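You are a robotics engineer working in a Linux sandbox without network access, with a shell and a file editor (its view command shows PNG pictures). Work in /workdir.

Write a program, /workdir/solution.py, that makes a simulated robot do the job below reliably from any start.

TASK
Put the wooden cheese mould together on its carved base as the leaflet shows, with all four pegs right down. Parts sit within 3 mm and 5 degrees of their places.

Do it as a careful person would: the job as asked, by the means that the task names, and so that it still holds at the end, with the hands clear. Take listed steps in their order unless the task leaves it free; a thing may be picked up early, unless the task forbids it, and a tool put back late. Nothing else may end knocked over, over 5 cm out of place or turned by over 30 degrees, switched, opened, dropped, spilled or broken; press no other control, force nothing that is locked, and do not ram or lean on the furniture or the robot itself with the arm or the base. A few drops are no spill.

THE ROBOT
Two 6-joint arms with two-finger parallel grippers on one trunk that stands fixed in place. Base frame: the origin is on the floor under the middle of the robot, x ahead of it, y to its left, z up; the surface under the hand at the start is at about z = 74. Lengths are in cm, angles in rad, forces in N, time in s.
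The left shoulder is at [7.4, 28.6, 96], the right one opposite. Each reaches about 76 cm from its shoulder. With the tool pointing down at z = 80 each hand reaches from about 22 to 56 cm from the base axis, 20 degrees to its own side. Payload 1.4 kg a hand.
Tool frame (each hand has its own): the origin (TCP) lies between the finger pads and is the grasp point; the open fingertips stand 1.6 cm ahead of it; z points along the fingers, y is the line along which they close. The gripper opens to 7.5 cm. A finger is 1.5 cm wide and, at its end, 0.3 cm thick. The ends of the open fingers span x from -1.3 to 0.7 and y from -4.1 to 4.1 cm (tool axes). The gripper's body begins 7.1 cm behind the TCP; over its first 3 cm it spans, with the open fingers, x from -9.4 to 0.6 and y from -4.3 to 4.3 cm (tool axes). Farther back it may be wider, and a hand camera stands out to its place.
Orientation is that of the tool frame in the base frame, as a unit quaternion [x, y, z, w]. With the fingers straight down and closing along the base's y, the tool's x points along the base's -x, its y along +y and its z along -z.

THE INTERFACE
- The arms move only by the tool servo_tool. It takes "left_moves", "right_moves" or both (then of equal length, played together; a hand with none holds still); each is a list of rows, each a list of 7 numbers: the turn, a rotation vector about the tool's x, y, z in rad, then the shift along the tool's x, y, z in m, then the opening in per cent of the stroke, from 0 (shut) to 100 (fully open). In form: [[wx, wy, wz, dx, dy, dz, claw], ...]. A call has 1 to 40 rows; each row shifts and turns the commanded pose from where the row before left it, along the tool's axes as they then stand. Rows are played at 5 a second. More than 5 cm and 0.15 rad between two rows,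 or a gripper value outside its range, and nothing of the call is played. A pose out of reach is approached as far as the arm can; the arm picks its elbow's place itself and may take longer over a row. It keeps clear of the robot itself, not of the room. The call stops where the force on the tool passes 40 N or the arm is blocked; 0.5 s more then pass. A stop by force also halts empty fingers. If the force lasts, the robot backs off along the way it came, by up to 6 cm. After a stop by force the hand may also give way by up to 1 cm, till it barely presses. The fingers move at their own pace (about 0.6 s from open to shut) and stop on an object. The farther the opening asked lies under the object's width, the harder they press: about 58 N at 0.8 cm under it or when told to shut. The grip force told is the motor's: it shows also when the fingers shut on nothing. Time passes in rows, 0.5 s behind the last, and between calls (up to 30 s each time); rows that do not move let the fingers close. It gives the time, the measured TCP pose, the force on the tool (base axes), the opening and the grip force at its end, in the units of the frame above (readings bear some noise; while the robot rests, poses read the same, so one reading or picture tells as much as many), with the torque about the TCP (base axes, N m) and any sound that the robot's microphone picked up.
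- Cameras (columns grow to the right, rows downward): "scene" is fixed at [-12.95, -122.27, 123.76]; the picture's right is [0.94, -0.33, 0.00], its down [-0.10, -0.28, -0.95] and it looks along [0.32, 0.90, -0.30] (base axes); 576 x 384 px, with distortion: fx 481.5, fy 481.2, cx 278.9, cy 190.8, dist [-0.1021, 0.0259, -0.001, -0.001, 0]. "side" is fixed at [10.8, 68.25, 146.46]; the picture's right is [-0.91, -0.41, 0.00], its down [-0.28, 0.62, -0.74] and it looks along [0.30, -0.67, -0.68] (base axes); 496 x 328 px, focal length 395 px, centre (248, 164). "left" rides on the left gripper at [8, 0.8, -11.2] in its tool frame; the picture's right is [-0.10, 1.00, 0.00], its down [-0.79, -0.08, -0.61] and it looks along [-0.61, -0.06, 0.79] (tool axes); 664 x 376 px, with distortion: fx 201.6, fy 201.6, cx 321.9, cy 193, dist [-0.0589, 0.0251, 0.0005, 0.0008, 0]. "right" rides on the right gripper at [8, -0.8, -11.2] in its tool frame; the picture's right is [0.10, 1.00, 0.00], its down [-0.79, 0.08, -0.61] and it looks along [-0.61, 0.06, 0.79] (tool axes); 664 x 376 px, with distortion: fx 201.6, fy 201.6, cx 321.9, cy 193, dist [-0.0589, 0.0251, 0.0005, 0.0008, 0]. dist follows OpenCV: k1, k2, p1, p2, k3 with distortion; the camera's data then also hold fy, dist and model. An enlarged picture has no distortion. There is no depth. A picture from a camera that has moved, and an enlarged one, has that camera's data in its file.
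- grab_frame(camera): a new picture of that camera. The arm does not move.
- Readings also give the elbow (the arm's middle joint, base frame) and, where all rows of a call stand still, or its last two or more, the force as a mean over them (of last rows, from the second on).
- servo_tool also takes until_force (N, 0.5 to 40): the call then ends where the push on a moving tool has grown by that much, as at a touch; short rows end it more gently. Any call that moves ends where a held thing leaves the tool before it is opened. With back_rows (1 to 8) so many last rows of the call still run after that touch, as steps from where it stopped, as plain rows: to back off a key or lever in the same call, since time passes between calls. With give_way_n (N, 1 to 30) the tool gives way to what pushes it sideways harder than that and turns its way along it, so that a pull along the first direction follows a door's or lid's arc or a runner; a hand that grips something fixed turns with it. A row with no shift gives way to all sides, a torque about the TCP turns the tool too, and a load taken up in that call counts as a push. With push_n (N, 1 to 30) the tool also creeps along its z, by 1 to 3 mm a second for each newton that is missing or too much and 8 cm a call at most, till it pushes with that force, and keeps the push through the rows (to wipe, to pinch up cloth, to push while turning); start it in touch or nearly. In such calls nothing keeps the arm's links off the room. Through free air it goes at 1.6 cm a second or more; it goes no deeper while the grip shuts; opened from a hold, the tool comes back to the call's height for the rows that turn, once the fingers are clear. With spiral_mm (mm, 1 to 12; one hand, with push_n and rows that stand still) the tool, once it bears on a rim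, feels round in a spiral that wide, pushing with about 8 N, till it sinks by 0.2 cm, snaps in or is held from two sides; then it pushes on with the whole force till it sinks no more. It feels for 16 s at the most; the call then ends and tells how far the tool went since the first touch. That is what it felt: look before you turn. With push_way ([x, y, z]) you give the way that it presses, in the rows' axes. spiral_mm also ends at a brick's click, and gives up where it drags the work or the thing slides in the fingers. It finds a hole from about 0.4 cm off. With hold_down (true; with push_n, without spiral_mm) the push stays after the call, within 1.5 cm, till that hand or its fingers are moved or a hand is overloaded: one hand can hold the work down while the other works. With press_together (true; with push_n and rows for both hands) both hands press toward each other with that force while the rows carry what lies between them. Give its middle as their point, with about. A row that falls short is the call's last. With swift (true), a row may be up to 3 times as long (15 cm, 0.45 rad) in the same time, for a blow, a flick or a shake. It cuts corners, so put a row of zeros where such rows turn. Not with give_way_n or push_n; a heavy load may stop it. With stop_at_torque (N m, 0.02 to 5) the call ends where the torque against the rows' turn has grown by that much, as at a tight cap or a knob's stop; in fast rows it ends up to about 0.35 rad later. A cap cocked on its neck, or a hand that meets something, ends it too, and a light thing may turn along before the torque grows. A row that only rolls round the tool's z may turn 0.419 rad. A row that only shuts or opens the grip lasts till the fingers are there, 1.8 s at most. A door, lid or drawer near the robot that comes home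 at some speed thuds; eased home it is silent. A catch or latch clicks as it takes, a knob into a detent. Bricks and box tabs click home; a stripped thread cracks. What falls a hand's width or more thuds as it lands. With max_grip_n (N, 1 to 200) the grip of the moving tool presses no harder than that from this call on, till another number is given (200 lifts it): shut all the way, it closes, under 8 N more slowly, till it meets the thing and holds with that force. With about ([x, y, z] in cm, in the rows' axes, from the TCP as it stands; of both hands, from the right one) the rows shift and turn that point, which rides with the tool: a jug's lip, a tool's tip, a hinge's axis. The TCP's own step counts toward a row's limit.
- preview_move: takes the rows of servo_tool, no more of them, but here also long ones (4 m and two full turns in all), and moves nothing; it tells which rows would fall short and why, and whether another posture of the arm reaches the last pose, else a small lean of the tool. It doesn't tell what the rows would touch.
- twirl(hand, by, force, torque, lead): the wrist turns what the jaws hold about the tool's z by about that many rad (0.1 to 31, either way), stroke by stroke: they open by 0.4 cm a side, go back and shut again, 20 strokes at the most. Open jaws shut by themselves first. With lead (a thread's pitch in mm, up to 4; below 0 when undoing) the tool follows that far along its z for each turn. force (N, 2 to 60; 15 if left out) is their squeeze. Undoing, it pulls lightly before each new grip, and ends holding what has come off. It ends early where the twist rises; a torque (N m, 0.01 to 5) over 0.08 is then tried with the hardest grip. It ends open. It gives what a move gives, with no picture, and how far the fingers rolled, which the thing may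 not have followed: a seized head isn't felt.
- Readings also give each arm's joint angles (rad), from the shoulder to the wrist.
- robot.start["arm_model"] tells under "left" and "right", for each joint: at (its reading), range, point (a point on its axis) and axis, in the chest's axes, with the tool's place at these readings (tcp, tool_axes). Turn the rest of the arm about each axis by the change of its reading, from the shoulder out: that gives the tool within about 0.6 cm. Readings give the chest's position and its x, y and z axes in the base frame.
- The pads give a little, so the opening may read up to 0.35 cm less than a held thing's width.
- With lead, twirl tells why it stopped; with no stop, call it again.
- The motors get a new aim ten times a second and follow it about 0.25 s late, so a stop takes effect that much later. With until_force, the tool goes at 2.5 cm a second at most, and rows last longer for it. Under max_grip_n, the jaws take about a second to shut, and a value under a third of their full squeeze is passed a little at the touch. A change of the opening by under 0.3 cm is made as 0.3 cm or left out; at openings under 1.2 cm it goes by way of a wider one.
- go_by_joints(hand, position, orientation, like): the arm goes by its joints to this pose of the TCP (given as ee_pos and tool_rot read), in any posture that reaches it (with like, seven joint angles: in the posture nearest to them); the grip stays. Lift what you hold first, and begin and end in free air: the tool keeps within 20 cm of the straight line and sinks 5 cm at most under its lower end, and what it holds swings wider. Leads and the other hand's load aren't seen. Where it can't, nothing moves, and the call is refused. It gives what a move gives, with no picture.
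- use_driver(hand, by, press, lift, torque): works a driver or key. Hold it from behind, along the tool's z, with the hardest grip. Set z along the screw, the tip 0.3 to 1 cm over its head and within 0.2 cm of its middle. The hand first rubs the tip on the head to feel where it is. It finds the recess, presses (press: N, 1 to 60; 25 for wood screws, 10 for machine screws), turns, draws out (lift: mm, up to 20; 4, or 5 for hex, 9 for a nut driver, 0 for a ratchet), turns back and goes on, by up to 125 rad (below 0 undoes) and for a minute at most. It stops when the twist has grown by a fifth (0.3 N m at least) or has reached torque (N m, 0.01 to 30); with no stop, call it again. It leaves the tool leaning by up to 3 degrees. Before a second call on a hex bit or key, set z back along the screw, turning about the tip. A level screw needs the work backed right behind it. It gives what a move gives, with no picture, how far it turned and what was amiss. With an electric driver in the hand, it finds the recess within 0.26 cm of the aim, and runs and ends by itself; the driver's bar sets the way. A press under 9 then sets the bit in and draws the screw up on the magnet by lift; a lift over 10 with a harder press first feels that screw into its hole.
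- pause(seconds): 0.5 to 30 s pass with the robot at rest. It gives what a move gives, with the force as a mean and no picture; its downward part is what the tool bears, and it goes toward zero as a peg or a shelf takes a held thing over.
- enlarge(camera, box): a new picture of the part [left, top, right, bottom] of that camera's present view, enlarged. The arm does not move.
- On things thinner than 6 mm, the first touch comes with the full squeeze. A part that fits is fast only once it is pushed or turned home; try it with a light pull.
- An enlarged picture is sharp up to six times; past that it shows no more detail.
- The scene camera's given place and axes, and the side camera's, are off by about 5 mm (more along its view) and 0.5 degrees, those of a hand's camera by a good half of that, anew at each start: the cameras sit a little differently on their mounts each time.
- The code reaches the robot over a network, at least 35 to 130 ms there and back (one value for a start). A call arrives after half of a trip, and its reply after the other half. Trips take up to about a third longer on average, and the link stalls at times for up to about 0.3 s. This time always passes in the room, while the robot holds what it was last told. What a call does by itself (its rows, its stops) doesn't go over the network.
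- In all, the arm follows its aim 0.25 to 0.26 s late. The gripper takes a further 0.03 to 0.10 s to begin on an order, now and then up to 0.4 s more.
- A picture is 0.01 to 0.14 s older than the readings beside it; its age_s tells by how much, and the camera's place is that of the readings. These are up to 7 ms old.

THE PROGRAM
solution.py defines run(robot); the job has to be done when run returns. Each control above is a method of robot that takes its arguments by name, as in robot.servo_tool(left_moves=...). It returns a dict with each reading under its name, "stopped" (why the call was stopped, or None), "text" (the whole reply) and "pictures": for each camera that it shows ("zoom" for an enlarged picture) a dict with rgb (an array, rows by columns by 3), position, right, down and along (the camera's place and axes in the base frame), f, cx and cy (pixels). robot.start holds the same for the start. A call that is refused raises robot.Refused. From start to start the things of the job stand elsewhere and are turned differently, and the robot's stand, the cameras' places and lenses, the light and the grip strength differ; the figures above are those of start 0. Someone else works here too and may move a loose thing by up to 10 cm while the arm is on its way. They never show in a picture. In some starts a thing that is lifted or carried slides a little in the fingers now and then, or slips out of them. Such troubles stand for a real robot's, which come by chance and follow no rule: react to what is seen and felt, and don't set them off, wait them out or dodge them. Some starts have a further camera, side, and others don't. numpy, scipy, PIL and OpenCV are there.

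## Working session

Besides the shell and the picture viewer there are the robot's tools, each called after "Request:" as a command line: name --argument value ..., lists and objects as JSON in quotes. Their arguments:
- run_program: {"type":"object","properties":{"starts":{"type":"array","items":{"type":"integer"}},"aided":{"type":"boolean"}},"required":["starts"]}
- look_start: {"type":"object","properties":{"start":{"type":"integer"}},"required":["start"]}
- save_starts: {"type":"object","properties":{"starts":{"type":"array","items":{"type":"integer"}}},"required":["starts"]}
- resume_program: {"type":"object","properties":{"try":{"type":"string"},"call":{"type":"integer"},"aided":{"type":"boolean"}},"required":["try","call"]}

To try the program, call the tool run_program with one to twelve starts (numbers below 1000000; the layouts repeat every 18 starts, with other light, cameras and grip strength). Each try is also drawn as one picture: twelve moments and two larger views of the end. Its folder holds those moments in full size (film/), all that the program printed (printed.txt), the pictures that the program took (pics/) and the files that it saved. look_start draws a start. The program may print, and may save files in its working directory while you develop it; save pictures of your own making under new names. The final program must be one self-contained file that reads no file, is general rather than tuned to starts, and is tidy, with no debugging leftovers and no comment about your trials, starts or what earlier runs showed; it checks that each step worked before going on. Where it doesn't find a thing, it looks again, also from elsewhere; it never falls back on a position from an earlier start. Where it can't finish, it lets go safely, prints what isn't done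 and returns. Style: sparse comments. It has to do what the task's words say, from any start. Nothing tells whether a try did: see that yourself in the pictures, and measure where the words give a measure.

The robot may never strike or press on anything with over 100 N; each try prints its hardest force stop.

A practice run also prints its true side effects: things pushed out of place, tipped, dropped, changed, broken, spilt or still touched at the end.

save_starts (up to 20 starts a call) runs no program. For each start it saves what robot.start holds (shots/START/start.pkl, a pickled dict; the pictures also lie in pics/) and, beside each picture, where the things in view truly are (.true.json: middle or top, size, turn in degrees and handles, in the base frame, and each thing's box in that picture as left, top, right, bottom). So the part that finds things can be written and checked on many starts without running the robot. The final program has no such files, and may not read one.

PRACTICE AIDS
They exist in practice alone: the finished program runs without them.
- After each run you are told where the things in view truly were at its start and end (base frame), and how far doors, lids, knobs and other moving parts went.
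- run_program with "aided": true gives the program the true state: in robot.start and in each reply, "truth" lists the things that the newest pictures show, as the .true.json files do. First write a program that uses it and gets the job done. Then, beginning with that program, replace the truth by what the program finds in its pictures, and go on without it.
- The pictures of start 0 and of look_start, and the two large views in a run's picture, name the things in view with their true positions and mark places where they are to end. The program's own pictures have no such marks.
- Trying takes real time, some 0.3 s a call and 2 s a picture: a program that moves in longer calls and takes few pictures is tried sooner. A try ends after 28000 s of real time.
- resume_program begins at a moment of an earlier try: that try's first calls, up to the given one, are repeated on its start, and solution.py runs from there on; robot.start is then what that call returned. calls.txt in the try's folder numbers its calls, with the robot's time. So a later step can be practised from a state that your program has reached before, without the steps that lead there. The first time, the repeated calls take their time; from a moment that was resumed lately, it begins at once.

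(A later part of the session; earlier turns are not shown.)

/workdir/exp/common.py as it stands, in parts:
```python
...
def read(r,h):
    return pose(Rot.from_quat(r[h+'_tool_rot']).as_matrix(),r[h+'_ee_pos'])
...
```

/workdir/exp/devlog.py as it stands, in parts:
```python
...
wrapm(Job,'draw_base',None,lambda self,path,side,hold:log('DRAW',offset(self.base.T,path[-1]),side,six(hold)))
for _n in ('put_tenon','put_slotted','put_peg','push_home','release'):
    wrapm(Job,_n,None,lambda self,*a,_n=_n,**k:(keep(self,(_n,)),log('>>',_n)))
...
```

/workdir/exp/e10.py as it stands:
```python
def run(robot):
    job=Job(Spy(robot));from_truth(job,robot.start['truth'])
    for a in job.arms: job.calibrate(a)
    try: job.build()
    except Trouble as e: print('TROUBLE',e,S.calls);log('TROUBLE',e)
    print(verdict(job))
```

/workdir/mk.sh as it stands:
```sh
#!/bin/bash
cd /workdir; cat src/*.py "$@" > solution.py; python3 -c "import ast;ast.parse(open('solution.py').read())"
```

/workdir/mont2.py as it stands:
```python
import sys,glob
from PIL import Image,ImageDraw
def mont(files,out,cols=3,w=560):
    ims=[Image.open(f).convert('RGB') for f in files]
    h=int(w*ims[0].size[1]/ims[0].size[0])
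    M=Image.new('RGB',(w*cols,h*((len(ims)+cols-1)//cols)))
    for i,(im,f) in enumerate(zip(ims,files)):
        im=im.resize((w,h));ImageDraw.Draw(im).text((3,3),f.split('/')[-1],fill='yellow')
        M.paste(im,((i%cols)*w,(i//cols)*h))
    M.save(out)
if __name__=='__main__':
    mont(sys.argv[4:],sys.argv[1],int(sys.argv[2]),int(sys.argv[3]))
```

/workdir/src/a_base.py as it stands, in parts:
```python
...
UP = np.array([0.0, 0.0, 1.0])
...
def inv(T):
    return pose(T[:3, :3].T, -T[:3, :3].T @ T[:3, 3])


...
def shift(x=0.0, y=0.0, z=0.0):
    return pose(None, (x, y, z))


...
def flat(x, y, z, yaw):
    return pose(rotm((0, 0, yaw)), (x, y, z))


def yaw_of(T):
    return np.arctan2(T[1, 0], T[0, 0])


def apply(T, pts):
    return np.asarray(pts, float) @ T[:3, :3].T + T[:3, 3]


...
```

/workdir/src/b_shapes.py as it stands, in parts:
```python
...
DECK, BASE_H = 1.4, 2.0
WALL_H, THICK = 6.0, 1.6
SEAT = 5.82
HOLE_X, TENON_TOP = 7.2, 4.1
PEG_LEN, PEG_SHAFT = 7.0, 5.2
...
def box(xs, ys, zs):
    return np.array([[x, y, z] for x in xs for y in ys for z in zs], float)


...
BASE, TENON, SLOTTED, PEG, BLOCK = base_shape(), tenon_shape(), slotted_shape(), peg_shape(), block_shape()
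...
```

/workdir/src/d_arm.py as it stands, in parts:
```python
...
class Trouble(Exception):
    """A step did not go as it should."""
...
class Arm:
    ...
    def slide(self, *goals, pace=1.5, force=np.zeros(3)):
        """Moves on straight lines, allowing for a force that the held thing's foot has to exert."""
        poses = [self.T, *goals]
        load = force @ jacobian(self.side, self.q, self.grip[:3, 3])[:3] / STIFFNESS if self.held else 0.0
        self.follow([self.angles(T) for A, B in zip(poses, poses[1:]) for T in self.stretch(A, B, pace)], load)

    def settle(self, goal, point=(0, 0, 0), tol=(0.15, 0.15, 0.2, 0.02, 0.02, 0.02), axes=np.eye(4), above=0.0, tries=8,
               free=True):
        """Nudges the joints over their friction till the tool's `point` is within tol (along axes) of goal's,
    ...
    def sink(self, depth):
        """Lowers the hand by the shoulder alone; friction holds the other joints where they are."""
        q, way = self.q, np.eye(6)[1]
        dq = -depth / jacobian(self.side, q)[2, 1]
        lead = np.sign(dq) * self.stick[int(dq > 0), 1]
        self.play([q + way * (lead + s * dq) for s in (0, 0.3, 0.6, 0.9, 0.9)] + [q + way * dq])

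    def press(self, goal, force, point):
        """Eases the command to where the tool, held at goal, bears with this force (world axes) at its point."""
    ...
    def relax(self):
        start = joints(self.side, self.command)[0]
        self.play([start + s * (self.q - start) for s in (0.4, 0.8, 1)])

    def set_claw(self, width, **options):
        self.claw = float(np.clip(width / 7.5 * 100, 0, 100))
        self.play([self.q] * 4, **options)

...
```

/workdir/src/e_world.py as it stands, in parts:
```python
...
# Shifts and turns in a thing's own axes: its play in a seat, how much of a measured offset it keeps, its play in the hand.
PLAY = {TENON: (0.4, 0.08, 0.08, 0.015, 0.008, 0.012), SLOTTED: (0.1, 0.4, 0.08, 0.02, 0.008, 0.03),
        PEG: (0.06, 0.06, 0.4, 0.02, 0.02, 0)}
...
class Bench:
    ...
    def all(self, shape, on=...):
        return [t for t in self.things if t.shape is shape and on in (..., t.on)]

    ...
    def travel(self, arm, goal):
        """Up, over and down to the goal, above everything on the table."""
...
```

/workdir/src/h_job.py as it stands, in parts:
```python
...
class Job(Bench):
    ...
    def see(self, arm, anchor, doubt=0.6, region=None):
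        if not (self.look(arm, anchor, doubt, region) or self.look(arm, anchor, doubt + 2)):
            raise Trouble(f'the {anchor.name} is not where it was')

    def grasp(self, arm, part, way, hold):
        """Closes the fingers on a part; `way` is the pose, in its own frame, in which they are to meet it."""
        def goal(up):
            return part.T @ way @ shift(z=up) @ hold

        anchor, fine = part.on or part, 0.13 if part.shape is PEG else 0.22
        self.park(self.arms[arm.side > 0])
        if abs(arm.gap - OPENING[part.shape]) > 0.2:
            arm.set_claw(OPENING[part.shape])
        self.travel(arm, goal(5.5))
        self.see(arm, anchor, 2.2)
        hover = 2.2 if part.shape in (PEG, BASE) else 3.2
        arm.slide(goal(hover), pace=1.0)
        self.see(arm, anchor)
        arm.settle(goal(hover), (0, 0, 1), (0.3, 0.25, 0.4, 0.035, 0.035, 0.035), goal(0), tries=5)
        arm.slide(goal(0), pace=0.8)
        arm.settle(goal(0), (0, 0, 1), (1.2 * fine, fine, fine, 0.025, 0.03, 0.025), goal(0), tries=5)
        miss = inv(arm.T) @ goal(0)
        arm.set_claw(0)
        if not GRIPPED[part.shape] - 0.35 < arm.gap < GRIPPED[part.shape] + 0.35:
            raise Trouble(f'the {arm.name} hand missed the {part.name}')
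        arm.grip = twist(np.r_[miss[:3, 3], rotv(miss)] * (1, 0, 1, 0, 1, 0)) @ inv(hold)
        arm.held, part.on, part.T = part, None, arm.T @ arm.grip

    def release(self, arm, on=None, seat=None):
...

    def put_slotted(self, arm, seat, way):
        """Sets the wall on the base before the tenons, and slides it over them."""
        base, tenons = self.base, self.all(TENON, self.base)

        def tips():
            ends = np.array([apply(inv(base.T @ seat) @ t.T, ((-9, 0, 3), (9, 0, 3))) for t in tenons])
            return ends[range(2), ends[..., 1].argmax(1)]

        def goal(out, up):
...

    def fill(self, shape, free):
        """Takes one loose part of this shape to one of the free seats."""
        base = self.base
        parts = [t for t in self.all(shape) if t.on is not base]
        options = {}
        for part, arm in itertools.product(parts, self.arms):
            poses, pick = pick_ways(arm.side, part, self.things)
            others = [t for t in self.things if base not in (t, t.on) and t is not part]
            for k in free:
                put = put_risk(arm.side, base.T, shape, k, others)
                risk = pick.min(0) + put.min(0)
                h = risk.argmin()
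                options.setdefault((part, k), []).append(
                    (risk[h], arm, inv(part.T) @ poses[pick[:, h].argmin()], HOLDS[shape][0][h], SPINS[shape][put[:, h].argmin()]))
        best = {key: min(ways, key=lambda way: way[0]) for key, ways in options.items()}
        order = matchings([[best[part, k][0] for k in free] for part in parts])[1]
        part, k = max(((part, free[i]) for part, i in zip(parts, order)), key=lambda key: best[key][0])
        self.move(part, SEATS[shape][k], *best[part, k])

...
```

```bash
cd /workdir && python3 - <<'E'
s=open('src/h_job.py').read()
a=s.index("    def put_slotted(");b=s.index("    def fill(")
new='''    def tips(self, seat):
        """The ends of the tenons that a slotted wall passes over, in its seat's frame."""
        ends = np.array([apply(inv(self.base.T @ seat) @ t.T, ((-9, 0, 3), (9, 0, 3))) for t in self.all(TENON, self.base)])
        return ends[range(2), ends[..., 1].argmax(1)]

    def put_slotted(self, arm, seat, way):
        """Sets the wall down on the base, before the tenons."""
        base = self.base

        def goal(out, up):
            tips = self.tips(seat)
            return base.T @ seat @ shift(tips[:, 0].mean(), tips[:, 1].max() + THICK / 2 + out, up) @ way @ inv(arm.grip)

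        self.travel(arm, goal(1.4, 3))
        self.see(arm, base, 2.2)
        arm.slide(goal(0.8, 0.9), pace=0.6)
        self.see(arm, base)
        arm.settle(goal(0.5, 0), apply(arm.grip, (0, 0, 3)), (0.1, 0.15, 0.2, 0.02, 0.015, 0.012), base.T @ seat, 0.45)
        arm.sink((inv(base.T @ seat) @ arm.T @ arm.grip)[2, 3] + 0.2)
        self.see(arm, base)
        self.regrip(arm)
        self.push_home(arm, seat, way)

    def regrip(self, arm):
        """Lets the held wall settle flat on the base, and takes it again as it stands."""
        base, wall = self.base, arm.held
        T = inv(base.T) @ arm.T @ arm.grip
        arm.held, wall.on, wall.seat = None, base, flat(*T[:2, 3], DECK, yaw_of(T))
        wall.T = base.T @ wall.seat
        arm.set_claw(THICK + 0.7)
        arm.set_claw(0)
        self.see(arm, base)
        arm.held, arm.grip, arm.firm, wall.on = wall, inv(arm.T) @ wall.T, True, None

    def push_home(self, arm, seat, way):
        """Slides the held wall along the base, over the tenons and up to their shoulders."""
        base = self.base

        def slots():
            return apply(inv(base.T @ seat) @ arm.T @ arm.grip @ inv(way), ((-SEAT, 0, 3), (SEAT, 0, 3)))

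        def goal(out):
            return base.T @ seat @ shift(0.7 * self.tips(seat)[:, 0].mean(), out, 0) @ way @ inv(arm.grip)

        def push(out, force):
            arm.slide(goal(out), pace=0.3, force=-force * (base.T @ seat)[:3, 1] - 1.5 * UP)

        def lack():
            """How far the wall has still to go till it is over the ends of both tenons."""
            return slots()[:, 1].max() - THICK / 2 - self.tips(seat)[:, 1].min() + 0.55

        for attempt in range(7):
            if lack() < 0:
                break
            for _ in range(3):
                aim = goal(slots()[:, 1].mean()), apply(arm.grip, (0, 0, 3)), (0.08, 0.25, 0.3, 0.03, 0.02, 0.02), base.T @ seat
                if arm.settle(*aim, tries=0):
                    break
                arm.settle(*aim, tries=3, free=False)
                self.see(arm, base)
            if slots()[:, 2].max() > 3.07 or attempt:
                self.regrip(arm)
            before, drag = self.tips(seat)[:, 1], 0.8
            for _ in range(4):
                out = slots()[:, 1].mean() - min(lack() + 0.15, 1.2)
                push(out, drag)
                self.see(arm, base)
                drag += np.clip(slots()[:, 1].mean() - out, -0.3, 0.8)
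                if lack() < 0 or (before - self.tips(seat)[:, 1]).max() > 0.25:
                    break
        else:
            raise Trouble('a slotted wall does not go over the tenons')
        for force in (1.3, 2, 3, 4, 5.5):
            push(-0.1, force)
            arm.relax()
            self.see(arm, base)
            if slots()[:, 1].max() < 0.06:
                break
        self.release(arm, base, seat @ way)

    def put_peg(self, arm, seat, way):
        base = self.base
        wall = min(self.all(TENON, base), key=lambda t: np.linalg.norm(t.T[:3, 3] - (base.T @ seat)[:3, 3]))
        hole = shift(np.sign((inv(wall.T) @ base.T @ seat)[0, 3]) * HOLE_X, 0, TENON_TOP)
        depth = WALL_H - PEG_SHAFT - TENON_TOP

        def mouth():
            return flat(*(wall.T @ hole)[:3, 3], yaw_of(base.T @ way))

        def goal(up):
            return shift(z=up) @ mouth() @ inv(arm.grip)

        def tip():
            return (arm.T @ arm.grip)[:3, 3] - mouth()[:3, 3]

        def look():
            self.see(arm, base, 0.5, apply(mouth(), box((-3, 3), (-3, 3), (-2, 2))))

        self.travel(arm, goal(4.5))
        self.see(arm, base, 2.2)
        for attempt in range(8):
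            if attempt % 2 == 0:
                arm.firm = False
                arm.slide(goal(2.6), pace=0.8)
                self.see(arm, base)
                arm.settle(goal(2.6), arm.grip[:3, 3], (0.2, 0.2, 0.4, 0.03, 0.03, 0.1), tries=4)
                look()
                arm.firm = True
                arm.slide(goal(0.6), pace=0.5)
            for _ in range(3):
                look()
                aim = goal(0), arm.grip[:3, 3], (0.08, 0.08, 0.15, 0.025, 0.025, 0.1), base.T, 0.4
                if arm.settle(*aim, tries=0):
                    break
                arm.settle(*aim, tries=5)
            arm.sink(tip()[2] + 0.8)
            for force in (4, 7):
                if tip()[2] > -0.8:
                    arm.press(shift(z=-0.3) @ arm.T, -force * UP, arm.grip[:3, 3])
            arm.relax()
            look()
            if tip()[2] < -0.4 and np.hypot(*tip()[:2]) < 0.35:
                break
            # The tip stands on the tenon: that tells how far away it truly is along the line of sight.
            sight = (arm.T @ arm.grip)[:3, 3] - (arm.T @ arm.mount)[:3, 3]
            arm.grip = inv(arm.T) @ shift(*sight / sight[2] * np.clip(-tip()[2], -0.4, 0.4)) @ arm.T @ arm.grip
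            arm.sink(tip()[2] - 0.6)
        else:
            raise Trouble('a peg does not find its hole')
        force = 8
        while force < 33:
            before = tip()[2]
            arm.press(goal(max(before - 0.6, depth)), -force * UP, arm.grip[:3, 3])
            if tip()[2] < depth - 0.012 * force or np.hypot(*tip()[:2]) > 0.7:
                arm.relax()
                look()
                if tip()[2] < depth + 0.12:
                    break
                if np.hypot(*tip()[:2]) > 0.5:
                    raise Trouble('a peg has left its hole')
            force += 4 * (before - tip()[2] < 0.8)
        arm.relax()
        self.release(arm, base, inv(base.T) @ shift(z=depth) @ mouth())

'''
s=s[:a]+new+s[b:]
s=s.replace("arm.held, part.on, part.T = part, None, arm.T @ arm.grip","arm.held, arm.firm, part.on, part.T = part, False, None, arm.T @ arm.grip")
open('src/h_job.py','w').write(s)
s=open('src/e_world.py').read()
s=s.replace("SLOTTED: (0.1, 0.4, 0.08, 0.02, 0.008, 0.03)","SLOTTED: (0.15, 0.4, 0.04, 0.02, 0.004, 0.03)")
open('src/e_world.py','w').write(s)
s=open('exp/devlog.py').read()
s=s.replace("'push_home','release')","'push_home','release','regrip')")
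open('exp/devlog.py','w').write(s)
E
./mk.sh exp/devlog.py exp/e10.py
```

```text
(no output)
```

Request:
run_program --starts '[0,3,13,15,5,7]' --aided true

```text
start 0: the program ran to its end; ended at 537 s after 349 calls; force stops 0; side effects: none; picture: runs/033_start0/film.png
truly, at the start (base frame, cm): carved mould base middle [41.7, -7.4, 75.0], turned 173.0 degrees; tenon wall middle [23.1, 23.0, 77.0], turned -56.0 degrees; slotted wall middle [44.5, 29.7, 77.0], turned 178.0 degrees; tenon wall middle [30.8, -44.8, 77.0], turned -21.0 degrees; slotted wall middle [33.1, -26.1, 77.0], turned -121.0 degrees; mould peg middle [21.9, -0.7, 78.0], turned -89.0 degrees; mould peg middle [22.0, -4.7, 78.0], turned -89.0 degrees; mould peg middle [22.1, -8.7, 78.0], turned -89.0 degrees; mould peg middle [22.1, -12.7, 78.0], turned -89.0 degrees; peg block middle [22.0, -6.7, 75.6], turned -89.0 degrees; leaflet middle [67.3, -5.7, 87.3], turned -92.0 degrees
truly, at the end (base frame, cm): carved mould base middle [41.7, -7.4, 75.0], turned 173.0 degrees; tenon wall middle [42.4, -1.7, 78.4], turned -7.0 degrees; slotted wall middle [35.9, -6.8, 78.4], turned 173.0 degrees; tenon wall middle [40.9, -13.2, 78.4], turned -7.0 degrees; slotted wall middle [47.5, -8.2, 78.4], turned -8.0 degrees; mould peg middle [48.1, -14.1, 79.8], turned 10.0 degrees; mould peg middle [35.2, -0.8, 79.7], turned -82.0 degrees; mould peg middle [33.8, -12.4, 79.8], turned -52.0 degrees; mould peg middle [49.5, -2.6, 79.8], turned -111.0 degrees; peg block middle [22.1, -6.6, 75.6], turned -88.0 degrees
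p0.08 p0.12 p0.15 p0.15 s0.10 s0.12 t0.08 t0.09

start 3: the program ran to its end; ended at 590 s after 411 calls; force stops 0; side effects: mould peg is still touched; picture: runs/033_start3/film.png
truly, at the start (base frame, cm): carved mould base middle [44.2, -3.0, 75.0], turned 127.0 degrees; tenon wall middle [19.0, 22.0, 77.0], turned -92.0 degrees; slotted wall middle [26.9, 25.9, 77.0], turned 29.0 degrees; tenon wall middle [24.4, -29.3, 77.0], turned -89.0 degrees; slotted wall middle [42.1, -29.3, 77.0], turned 70.0 degrees; mould peg middle [22.8, -3.6, 78.0], turned -92.0 degrees; mould peg middle [22.7, -7.6, 78.0], turned -92.0 degrees; mould peg middle [22.6, -11.6, 78.0], turned -92.0 degrees; mould peg middle [22.5, -15.6, 78.0], turned -92.0 degrees; peg block middle [22.6, -9.6, 75.6], turned -92.0 degrees; leaflet middle [72.4, -15.8, 87.3], turned -93.0 degrees
truly, at the end (base frame, cm): carved mould base middle [44.1, -3.1, 75.0], turned 127.0 degrees; tenon wall middle [48.8, 0.3, 78.4], turned -53.0 degrees; slotted wall middle [40.5, 1.5, 78.4], turned 127.0 degrees; tenon wall middle [39.6, -6.9, 78.4], turned 128.0 degrees; slotted wall middle [47.8, -7.9, 78.4], turned 128.0 degrees; mould peg middle [53.2, -5.4, 79.8], turned -157.0 degrees; mould peg middle [44.5, -12.9, 83.3], turned 82.0 degrees; mould peg middle [44.4, 5.9, 79.8], turned -53.0 degrees; mould peg middle [22.7, -15.0, 78.0], turned -99.0 degrees; peg block middle [23.1, -9.1, 75.6], turned -93.0 degrees; leaflet middle [72.4, -15.8, 87.3], turned -93.0 degrees
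TROUBLE a peg does not find its hole 408
p0.16 p0.27 p18.90 p3.71 s0.11 s0.27 t0.11 t0.33

start 13: the program ran to its end; ended at 490 s after 310 calls; force stops 0; side effects: none; picture: runs/033_start13/film.png
truly, at the start (base frame, cm): carved mould base middle [41.8, -1.0, 75.0], turned -79.0 degrees; tenon wall middle [19.6, 13.8, 77.0], turned 90.0 degrees; slotted wall middle [37.9, 21.8, 77.0], turned 132.0 degrees; tenon wall middle [31.9, -41.8, 77.0], turned -111.0 degrees; slotted wall middle [38.6, -21.1, 77.0], turned 70.0 degrees; mould peg middle [25.2, 13.5, 78.0], turned -91.0 degrees; mould peg middle [25.1, 9.5, 78.0], turned -91.0 degrees; mould peg middle [25.1, 5.5, 78.0], turned -91.0 degrees; mould peg middle [25.0, 1.5, 78.0], turned -91.0 degrees; peg block middle [25.1, 7.5, 75.6], turned -91.0 degrees; leaflet middle [69.4, 4.7, 87.3], turned -97.0 degrees
truly, at the end (base frame, cm): carved mould base middle [41.6, -1.0, 75.0], turned -79.0 degrees; tenon wall middle [35.9, -2.1, 78.4], turned 101.0 degrees; slotted wall middle [40.4, 4.8, 78.4], turned 102.0 degrees; tenon wall middle [47.3, 0.2, 78.4], turned -79.0 degrees; slotted wall middle [42.7, -6.7, 78.4], turned 102.0 degrees; mould peg middle [34.5, 4.9, 79.7], turned -79.0 degrees; mould peg middle [48.6, -6.8, 79.7], turned 12.0 degrees; mould peg middle [45.9, 7.2, 79.8], turned -79.0 degrees; mould peg middle [37.3, -9.1, 79.8], turned 56.0 degrees; peg block middle [25.4, 7.5, 75.6], turned -90.0 degrees
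p0.06 p0.11 p0.13 p0.18 s0.01 s0.14 t0.02 t0.09

start 15: the program ran to its end; ended at 361 s after 233 calls; force stops 1, the hardest at 42 N; side effects: mould side is still touched; mould peg is still touched; picture: runs/033_start15/film.png
truly, at the start (base frame, cm): carved mould base middle [47.6, 10.9, 75.0], turned -53.0 degrees; tenon wall middle [31.5, 36.2, 77.0], turned 139.0 degrees; slotted wall middle [43.7, 42.5, 77.0], turned -162.0 degrees; tenon wall middle [48.0, -12.7, 77.0], turned -142.0 degrees; slotted wall middle [35.0, -30.1, 77.0], turned 88.0 degrees; mould peg middle [26.7, 14.5, 78.0], turned -83.0 degrees; mould peg middle [27.2, 10.5, 78.0], turned -83.0 degrees; mould peg middle [27.7, 6.6, 78.0], turned -83.0 degrees; mould peg middle [28.2, 2.6, 78.0], turned -83.0 degrees; peg block middle [27.4, 8.6, 75.6], turned -83.0 degrees; leaflet middle [74.2, 12.2, 87.3], turned -94.0 degrees
truly, at the end (base frame, cm): carved mould base middle [47.3, 10.7, 75.0], turned -54.0 degrees; tenon wall middle [42.6, 7.1, 78.4], turned 126.0 degrees; slotted wall middle [43.8, 15.4, 78.4], turned -54.0 degrees; tenon wall middle [52.0, 14.1, 78.4], turned 126.0 degrees; slotted wall middle [50.7, 5.9, 78.4], turned 126.0 degrees; mould peg middle [26.7, 14.6, 78.0], turned -83.0 degrees; mould peg middle [27.2, 10.6, 78.0], turned -83.0 degrees; mould peg middle [48.8, 3.0, 81.3], turned -168.0 degrees; mould peg middle [56.1, 8.3, 79.8], turned 21.0 degrees; leaflet middle [74.2, 12.2, 87.3], turned -94.0 degrees; peg block middle [27.4, 8.6, 75.6], turned -83.0 degrees
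TROUBLE stopped in row 5 (left hand): the force on the tool passed its limit at 42 N (the readings are from after the stop); the commanded pose is now the measured one 230
p0.17 p11.56 p11.88 p2.98 s0.09 s0.11 t0.02 t0.11 t0.18

start 5: the program ran to its end; ended at 507 s after 332 calls; force stops 0; side effects: none; picture: runs/033_start5/film.png
truly, at the start (base frame, cm): carved mould base middle [51.1, -12.7, 75.0], turned 90.0 degrees; tenon wall middle [30.8, 13.5, 77.0], turned 45.0 degrees; slotted wall middle [45.2, 16.9, 77.0], turned -149.0 degrees; tenon wall middle [50.0, -28.6, 77.0], turned 1.0 degrees; slotted wall middle [49.0, -36.4, 77.0], turned 64.0 degrees; mould peg middle [26.2, -10.3, 78.0], turned -74.0 degrees; mould peg middle [27.2, -14.1, 78.0], turned -74.0 degrees; mould peg middle [28.3, -18.0, 78.0], turned -74.0 degrees; mould peg middle [29.4, -21.8, 78.0], turned -74.0 degrees; peg block middle [27.8, -16.0, 75.6], turned -74.0 degrees
truly, at the end (base frame, cm): carved mould base middle [51.2, -12.7, 75.0], turned 90.0 degrees; tenon wall middle [45.4, -12.7, 78.4], turned 90.0 degrees; slotted wall middle [51.1, -6.9, 78.4], turned -90.0 degrees; tenon wall middle [56.9, -12.8, 78.4], turned 90.0 degrees; slotted wall middle [51.1, -18.6, 78.4], turned 90.0 degrees; mould peg middle [57.0, -19.9, 79.8], turned -135.0 degrees; mould peg middle [45.4, -19.9, 79.8], turned 89.0 degrees; mould peg middle [56.9, -5.6, 79.7], turned -14.0 degrees; mould peg middle [45.3, -5.6, 79.8], turned -75.0 degrees; peg block middle [27.9, -15.9, 75.6], turned -73.0 degrees
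p0.10 p0.10 p0.16 p0.16 s0.10 s0.14 t0.02 t0.16

start 7: the program ran to its end; ended at 546 s after 376 calls; force stops 0; side effects: mould peg is still touched; picture: runs/033_start7/film.png
truly, at the start (base frame, cm): carved mould base middle [46.7, 3.7, 75.0], turned -170.0 degrees; tenon wall middle [32.6, 25.5, 77.0], turned -100.0 degrees; slotted wall middle [48.6, 30.5, 77.0], turned 163.0 degrees; tenon wall middle [31.6, -22.5, 77.0], turned -24.0 degrees; slotted wall middle [53.0, -20.9, 77.0], turned -142.0 degrees; mould peg middle [28.7, 9.8, 78.0], turned -94.0 degrees; mould peg middle [28.4, 5.8, 78.0], turned -94.0 degrees; mould peg middle [28.1, 1.9, 78.0], turned -94.0 degrees; mould peg middle [27.8, -2.1, 78.0], turned -94.0 degrees; peg block middle [28.3, 3.8, 75.6], turned -94.0 degrees
truly, at the end (base frame, cm): carved mould base middle [46.1, 2.8, 75.0], turned -172.0 degrees; tenon wall middle [41.6, 8.0, 78.7], turned 7.0 degrees; slotted wall middle [47.8, 3.0, 79.1], turned 4.0 degrees; tenon wall middle [42.2, -3.6, 78.8], turned 7.0 degrees; slotted wall middle [35.9, 1.5, 78.4], turned 3.0 degrees; mould peg middle [28.8, 9.8, 78.0], turned -94.0 degrees; mould peg middle [49.8, -2.6, 83.2], turned -156.0 degrees; mould peg middle [28.2, 1.8, 78.0], turned -95.0 degrees; mould peg middle [27.9, -2.2, 78.0], turned -95.0 degrees; peg block middle [28.3, 3.8, 75.6], turned -95.0 degrees; leaflet middle [78.2, -5.0, 87.3], turned -93.0 degrees
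TROUBLE a peg does not find its hole 373
p11.63 p12.13 p5.53 p9.77 s4.15 s4.48 t3.74 t4.77
```

```bash
cd /workdir && grep -n "MOVE\|>>\|TROUBLE\|STOPPED\|TEXT" runs/033_start7/log.txt | cut -c1-170 | awk '{printf "%s\n",$0}' | head -70
```

```text
3:[2 0s] MOVE tenon wall [ 31.60 -22.50] seat [0.00 5.82] risk 0.2 right skew 0 hold [-0.18  0.00  4.98] tilt 15 yaw 10
13:[13 23s] >> put_tenon
30:[30 50s] >> release
35:[33 54s] MOVE tenon wall [32.60 25.50] seat [ 0.00 -5.82] risk 0.0 left skew 0 hold [-0.06  0.00  5.00] tilt 5 yaw 12
44:[45 81s] >> put_tenon
63:[64 110s] >> release
69:[67 115s] MOVE slotted wall [48.60 30.50] seat [-5.80  0.00] risk 3.2 left skew 0 hold [-1.90  0.00  4.87] tilt 35 yaw -82
76:[74 129s] >> put_slotted
92:[89 156s] >> regrip
99:[92 159s] >> push_home
135:[111 183s] >> release
142:[114 188s] MOVE slotted wall [ 53.00 -20.90] seat [5.80 0.00] risk 0.0 right skew 0 hold [-0.12  0.00  4.99] tilt 10 yaw 99
149:[122 208s] >> put_slotted
168:[137 235s] >> regrip
176:[140 238s] >> push_home
189:[145 247s] >> release
197:[148 252s] MOVE peg [28.44  5.80] seat [-7.20  5.82] risk 4.1 right skew 0 hold [-0.40  0.00  6.92] tilt 35 yaw 12
205:[156 268s] >> put_peg
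526:[373 546s] TROUBLE a peg does not find its hole
```

View /workdir/runs/033_start7/film.png

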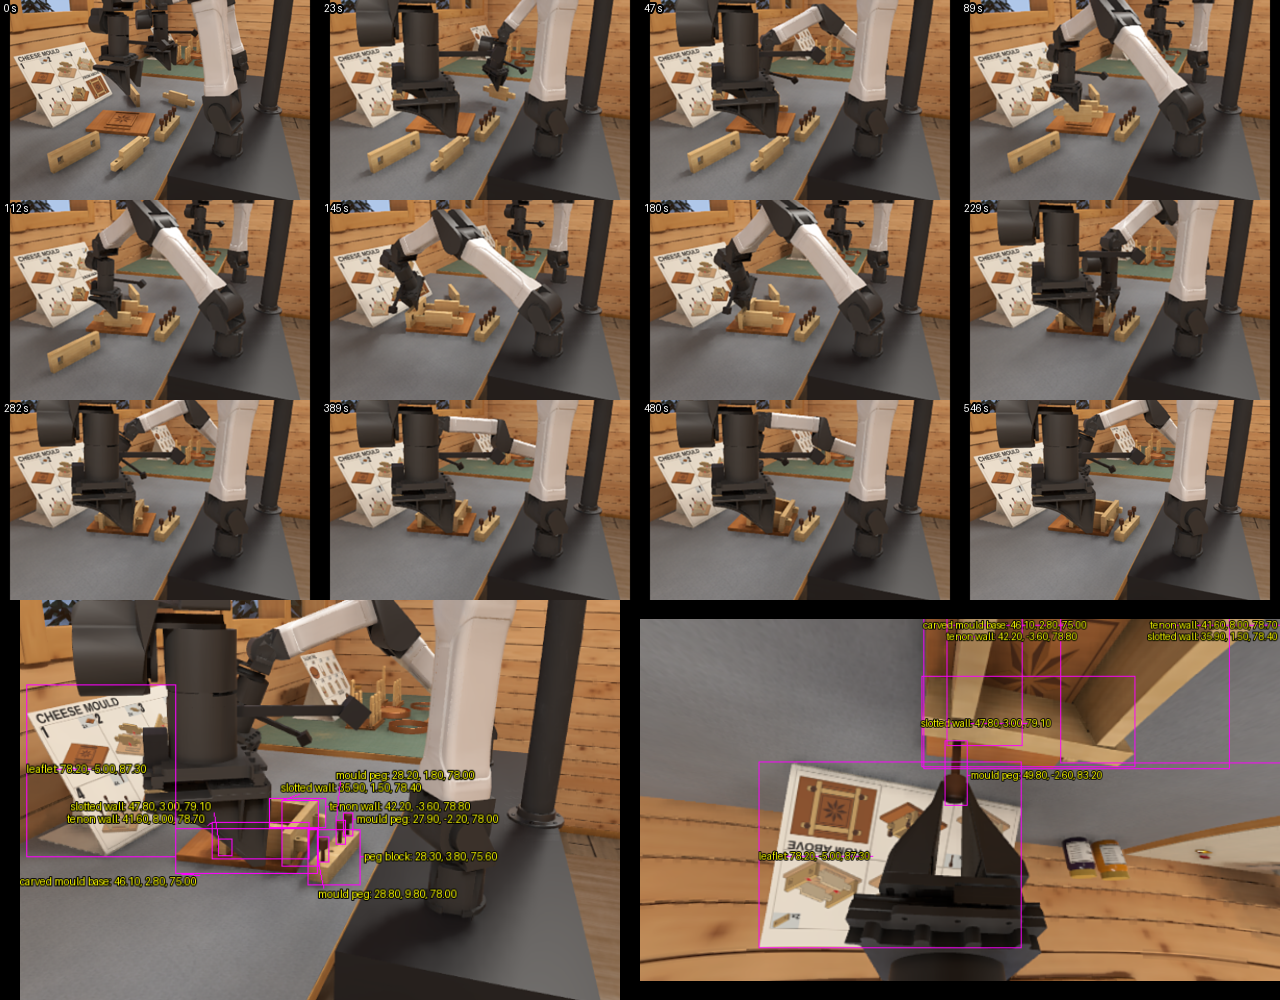

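```bash
cd /workdir && sed -n '176,262p' runs/033_start7/log.txt | grep -v "tenon\|  slott" | cut -c1-150; python3 mont2.py v/a.png 3 520 $(ls runs/033_start7/fit*.jpg | awk -F'fit' '$2+0>156' | head -9)
```

```text
[140 238s] >> push_home
[141 241s]    slide miss [-0.04  0.22 -0.01] [ 0.10 -0.05  0.28] F [-0.8, -1.6, 0.0]
[142 241s] look right base 0.85 [  46.44    4.88 -167.89] err [-0.53] [-2.01  2.81] f 277 
[142 241s]        HELD slott 0.95 [  9.35   0.09   1.51   0.17  -0.24 -90.06] true-est [-0.09 -0.17 -0.11] grip [-0.17  0.06  5.40]
[143 246s]    slide miss [ 0.06  0.27 -0.12] [ 0.15 -0.23  0.17] F [-3.1, -2.7, 1.3]
[145 247s] look right base 0.85 [  46.48    4.74 -167.94] err [-0.54] [-1.88  3.10] f 276 
[145 247s]        HELD slott 0.94 [  5.76   0.01   1.55   0.49  -0.18 -89.99] true-est [-0.05 -0.11 -0.15] grip [-0.17  0.06  5.40]
[145 247s] >> release
[146 249s]    claw 3.2 3.24
[147 252s]    slide miss [0.11 0.12 0.79] [ 0.72 -0.77 -0.04] F [1.1, 1.0, 0.1]
[148 252s] look right base 0.91 [  46.48    4.77 -167.91] err [-0.56] [-1.92  3.12] f 300 
[148 252s] MOVE peg [28.44  5.80] seat [-7.20  5.82] risk 4.1 right skew 0 hold [-0.40  0.00  6.92] tilt 35 yaw 12
[149 254s]    claw 2.9 2.95
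[151 259s] look right peg block 0.97 [ 27.76   4.82 -92.54] err [-1.19] [-0.96  3.48] f 410 
[152 261s]    slide miss [-0.05  0.04 -0.02] [-0.01 -0.23 -0.10] F [0.4, 0.0, -0.9]
[153 261s] look right peg block 0.97 [ 27.67   4.90 -92.57] err [-1.16] [0.12 4.40] f 377 
[154 264s]    slide miss [-0.07 -0.05 -0.02] [-0.09 -0.21 -0.09] F [0.1, 0.8, 0.6]
[155 265s]    claw 0 1.51
[156 268s]    slide miss [-0.03  0.04  0.27] [ 0.30 -0.22  0.05] F [0.4, 0.9, -0.7]
[156 268s] >> put_peg
[158 273s] look right base 0.95 [  46.09    3.78 -167.68] err [-0.85] [-0.83  2.89] f 279 
[158 273s]        HELD peg 1.00 [  -7.94    5.21   10.19   -0.22   -1.15 -179.70] true-est [ 0.21 -0.04  0.01] grip [-0.36 -0.00  6.93]
[159 275s]    slide miss [0.02 0.17 0.69] [ 0.22 -0.63  0.02] F [0.7, 0.3, -0.4]
[160 275s] look right base 0.94 [  46.24    3.80 -167.50] err [-0.78] [-1.24  2.54] f 298 
[160 275s]        HELD peg 0.99 [ -6.94   6.05   7.38  -0.37   0.44 179.83] true-est [ 0.09 -0.00 -0.08] grip [-0.38 -0.00  6.93]
[162 278s]    settle True 2 [ 0.17 -0.01  0.35] [-0.36 -0.18 -0.08]
[163 278s] look right base 0.92 [  46.44    3.71 -167.52] err [-0.73] [-1.38  2.31] f 361 
[163 278s]        HELD peg 1.00 [  -6.89    5.74    7.71    0.30    0.14 -179.90] true-est [-0.04 -0.03 -0.11] grip [-0.39 -0.00  6.93]
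[164 280s]    slide miss [-0.07 -0.09 -0.39] [-0.47  0.19  0.09] F [-0.9, -0.1, -0.6]
[165 280s] look right base 0.93 [  46.42    3.71 -167.53] err [-0.68] [-1.35  2.08] f 374 
[165 280s]        HELD peg 0.98 [ -7.39   5.80   6.46   0.47  -0.39 179.91] true-est [-0.06 -0.01 -0.06] grip [-0.39 -0.00  6.93]
[170 286s]    settle False 5 [ 0.05 -0.05 -0.17] [-0.16 -0.31  0.13]
[171 286s] look right base 0.93 [  46.50    3.74 -167.53] err [-0.71] [-1.48  1.87] f 399 
[171 286s]        HELD peg 1.00 [ -7.16   5.91   5.53   0.11   0.13 179.86] true-est [-0.04 -0.03 -0.13] grip [-0.39 -0.00  6.93]
[175 291s]    settle True 4 [ 0.01 -0.03 -0.25] [-0.36  0.39  0.23]
[176 291s] look right base 0.94 [  46.52    3.73 -167.52] err [-0.76] [-1.48  1.91] f 394 
[176 291s]        HELD peg 1.00 [ -7.39   5.90   5.62   0.21  -0.33 179.76] true-est [-0.06 -0.09 -0.12] grip [-0.39 -0.00  6.93]
[177 292s]    settle True 1 [-0.01 -0.04 -0.26] [-0.63  0.82  0.27]
[178 294s]    sink 1.06 [-0.06 -0.00 -0.39] F [-2.2, -0.1, 0.9]
[179 296s]    press [-0.00 -0.00 -4.00] moved [-0.06  0.01 -0.19] F [1.0, 1.3, 3.3]
[180 297s]    press [-0.00 -0.00 -7.00] moved [-0.13  0.01 -0.33] F [0.4, 0.1, 5.9]
[182 298s] look right base 0.95 [  46.41    3.76 -167.50] err [-0.68] [-1.43  1.88] f 413 
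[182 298s]        HELD peg 1.00 [ -7.49   5.91   5.15   0.31  -0.46 179.76] true-est [-0.06 -0.09 -0.15] grip [-0.39 -0.00  6.93]
[183 300s]    sink -0.60 [0.02 0.10 0.26] F [1.9, 2.0, -0.6]
[184 300s] look right base 0.95 [  46.42    3.81 -167.43] err [-0.73] [-1.46  1.89] f 395 
```

View /workdir/v/a.png

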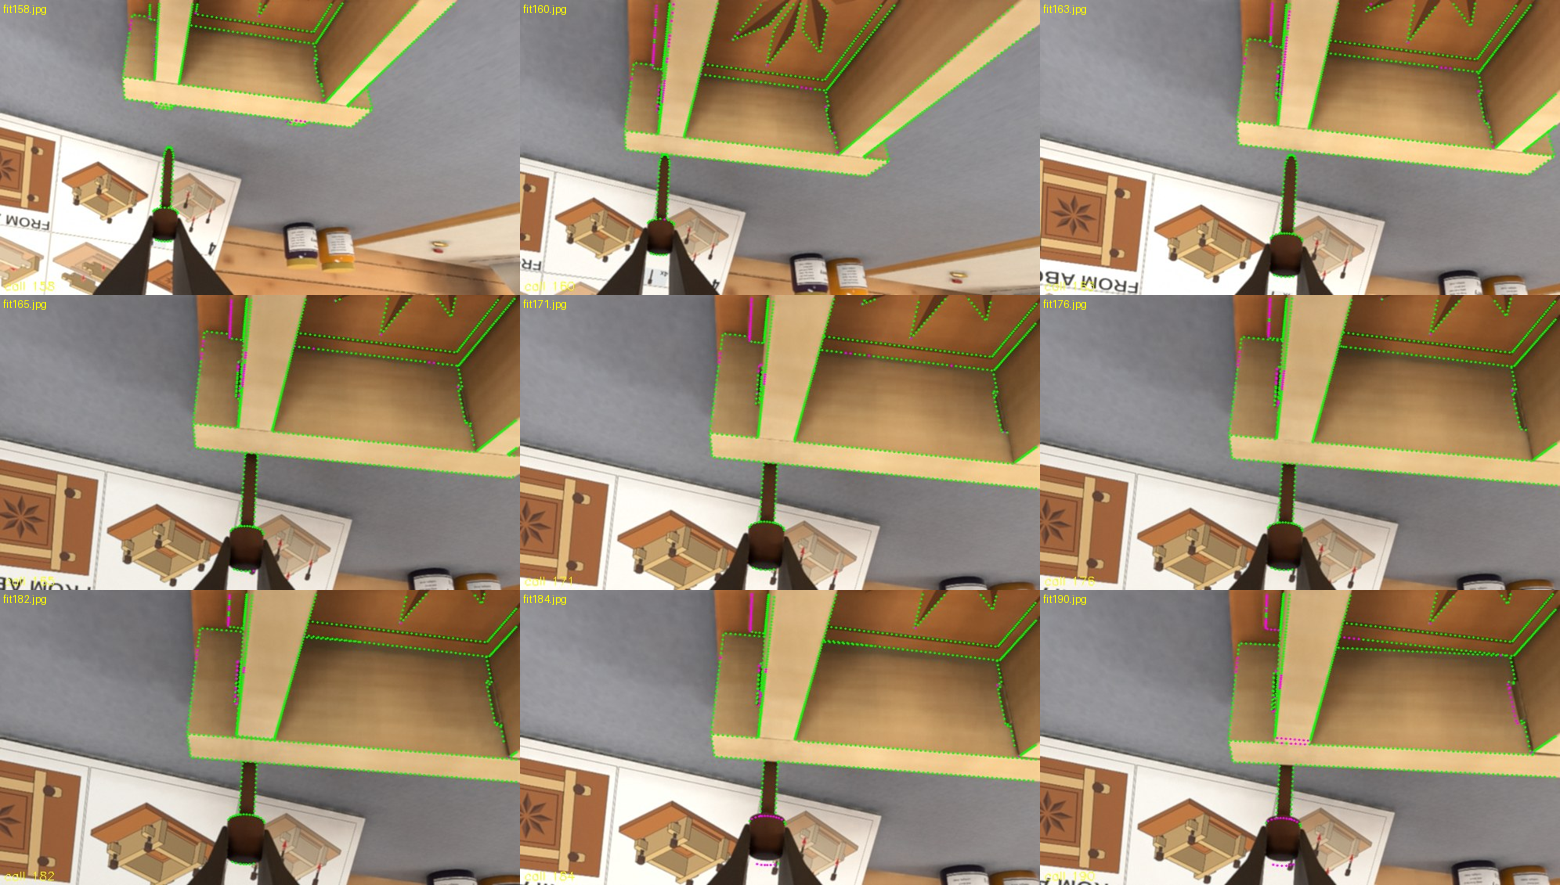

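```bash
cd /workdir && for s in 3 15; do echo == $s; grep -n "MOVE peg\|TROUBLE\|STOPPED\|TEXT" runs/033_start$s/log.txt | cut -c1-150; done; n=$(grep -n "MOVE peg" runs/033_start3/log.txt | tail -1 | cut -d: -f1); tail -n +$n runs/033_start3/log.txt | grep -v "tenon\|  slott\|look\|   peg" | sed -n '7,42p' | cut -c1-135
```

```text
== 3
222:[147 239s] MOVE peg [22.81 -3.60] seat [-7.20 -5.82] risk 1.2 right skew 0 hold [-0.30  0.00  6.98] tilt 25 yaw 37
324:[198 313s] MOVE peg [ 23.54 -11.51] seat [ 7.20 -5.82] risk 0.0 left skew 0 hold [-0.12  0.00  7.04] tilt 10 yaw -50
414:[240 378s] MOVE peg [23.55 -6.38] seat [-7.20  5.82] risk 0.0 right skew 0 hold [-0.06  0.00  7.05] tilt 5 yaw 127
818:[408 590s] TROUBLE a peg does not find its hole
== 15
221:[151 240s] MOVE peg [28.13  2.64] seat [7.20 5.82] risk 3.0 left skew 0 hold [0.24 0.00 7.01] tilt -20 yaw 98
320:[199 309s] MOVE peg [27.56  6.56] seat [ 7.20 -5.82] risk 1.0 left skew 0 hold [0.18 0.00 7.03] tilt -15 yaw -142
382:[230 361s] STOPPED stopped in row 5 (left hand): the force on the tool passed its limit at 42 N (the readings are from after the stop); the comman
383:[230 361s] TROUBLE stopped in row 5 (left hand): the force on the tool passed its limit at 42 N (the readings are from after the stop); the comman
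[253 404s] >> put_peg
[256 416s]        HELD peg 1.00 [-6.90  6.01 10.42 -0.02 -1.39 -3.37] true-est [ 0.28  0.04 -0.12] grip [-0.11 -0.01  7.36]
[257 418s]    slide miss [ 0.05 -0.10 -0.17] [-0.32  0.14 -0.18] F [0.2, -0.4, 0.2]
[258 418s]        HELD peg 0.99 [-7.47  5.64  8.23 -0.45 -0.56  0.09] true-est [ 0.36 -0.03 -0.03] grip [-0.12 -0.01  7.38]
[259 418s]        HELD peg 0.98 [-7.11  5.69  8.01 -0.77  0.64 -0.29] true-est [-0.08 -0.10  0.19] grip [-0.16 -0.01  7.40]
[260 422s]    slide miss [ 0.04  0.01 -0.16] [ 0.11  0.40 -0.01] F [-0.7, -1.2, 0.0]
[261 422s]        HELD peg 0.94 [-7.67  5.67  6.32 -0.49  0.74 -0.10] true-est [-0.10  0.00  0.08] grip [-0.16 -0.01  7.40]
[264 425s]    settle True 3 [-0.25 -0.11 -0.55] [-0.21  0.58  0.15]
[265 425s]        HELD peg 0.90 [-7.50  5.50  6.02 -0.69  0.29 -0.23] true-est [-0.14 -0.05  0.08] grip [-0.16 -0.01  7.40]
[268 429s]    settle True 3 [-0.22 -0.12 -0.52] [0.03 0.73 0.47]
[269 429s]        HELD peg 0.91 [-7.60  5.56  6.03 -0.71  0.57 -0.83] true-est [-0.15 -0.04  0.07] grip [-0.16 -0.01  7.40]
[270 431s]    settle True 1 [-0.15 -0.15 -0.48] [-0.49  0.42  0.82]
[271 432s]    sink 1.28 [-0.14 -0.07 -0.65] F [-1.0, -0.2, 2.5]
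[272 434s]    press [-0.00 -0.00 -4.00] moved [ 0.06 -0.03 -0.12] F [0.8, 0.1, 7.2]
[273 436s]    press [-0.00 -0.00 -7.00] moved [ 0.02 -0.06 -0.10] F [0.0, 0.7, 9.5]
[275 437s]        HELD peg 0.79 [-7.52  5.74  5.31  0.02  0.57 -0.82] true-est [-0.10 -0.02  0.09] grip [-0.16 -0.01  7.40]
[276 439s]    sink -0.60 [-0.18  0.18  0.25] F [0.8, -0.3, -0.3]
[277 439s]        HELD peg 0.79 [-7.55  5.68  5.64 -0.32  0.42 -0.84] true-est [-0.04 -0.12 -0.04] grip [-0.08 -0.01  7.25]
[280 443s]    settle True 3 [-0.14 -0.12 -0.51] [-0.08  0.70 -0.34]
[281 443s]        HELD peg 0.81 [-7.58  5.51  6.02 -0.68  0.31  0.16] true-est [-0.06 -0.05 -0.02] grip [-0.08 -0.01  7.25]
[283 446s]    settle True 2 [-0.13 -0.06 -0.50] [-0.14  0.46 -0.00]
[284 446s]        HELD peg 0.79 [-7.56  5.53  6.00 -0.62  0.14 -0.13] true-est [-0.02  0.01 -0.10] grip [-0.08 -0.01  7.25]
[286 449s]    settle True 2 [-0.15 -0.13 -0.47] [-0.30  0.35  0.07]
[287 451s]    sink 1.27 [-0.09 -0.06 -0.49] F [-2.2, 0.1, 2.1]
[288 452s]    press [-0.00 -0.00 -4.00] moved [ 0.06 -0.06 -0.14] F [-0.4, 0.2, 7.2]
[289 454s]    press [-0.00 -0.00 -7.00] moved [ 0.01 -0.02 -0.08] F [0.3, 0.2, 11.5]
[291 455s]        HELD peg 0.75 [-7.71  5.69  5.46 -0.03  0.70 -0.24] true-est [-0.06  0.00 -0.06] grip [-0.08 -0.01  7.25]
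[292 457s]    sink -0.60 [-0.13  0.21  0.48] F [0.0, 0.7, 0.4]
[293 459s]    slide miss [-0.03  0.08  0.30] [ 0.18 -0.46  0.03] F [1.9, 1.0, 0.2]
[294 459s]        HELD peg 0.98 [-7.69  5.75  7.66  0.55 -0.73 -0.17] true-est [-0.07  0.04 -0.06] grip [-0.07 -0.00  7.30]
[295 461s]    settle True 1 [0.15 0.18 0.06] [-0.12 -1.11 -0.15]
[296 461s]        HELD peg 0.99 [-7.66  5.83  7.96  0.36 -0.28 -0.12] true-est [-0.07  0.03  0.04] grip [-0.12 -0.01  7.36]
[297 463s]    slide miss [ 0.04  0.06 -0.29] [-0.19 -0.01  0.13] F [-1.4, -1.1, 0.1]
[298 463s]        HELD peg 0.89 [-7.68  5.82  6.47 -0.40 -0.15 -0.40] true-est [-0.06 -0.00  0.03] grip [-0.12 -0.01  7.36]
[301 467s]    settle True 3 [-0.13 -0.07 -0.34] [-0.93 -0.41 -2.42]
[302 467s]        HELD peg 0.83 [-7.46  5.54  5.83 -0.43 -0.89  2.40] true-est [-0.11 -0.07  0.07] grip [-0.12 -0.01  7.36]
```

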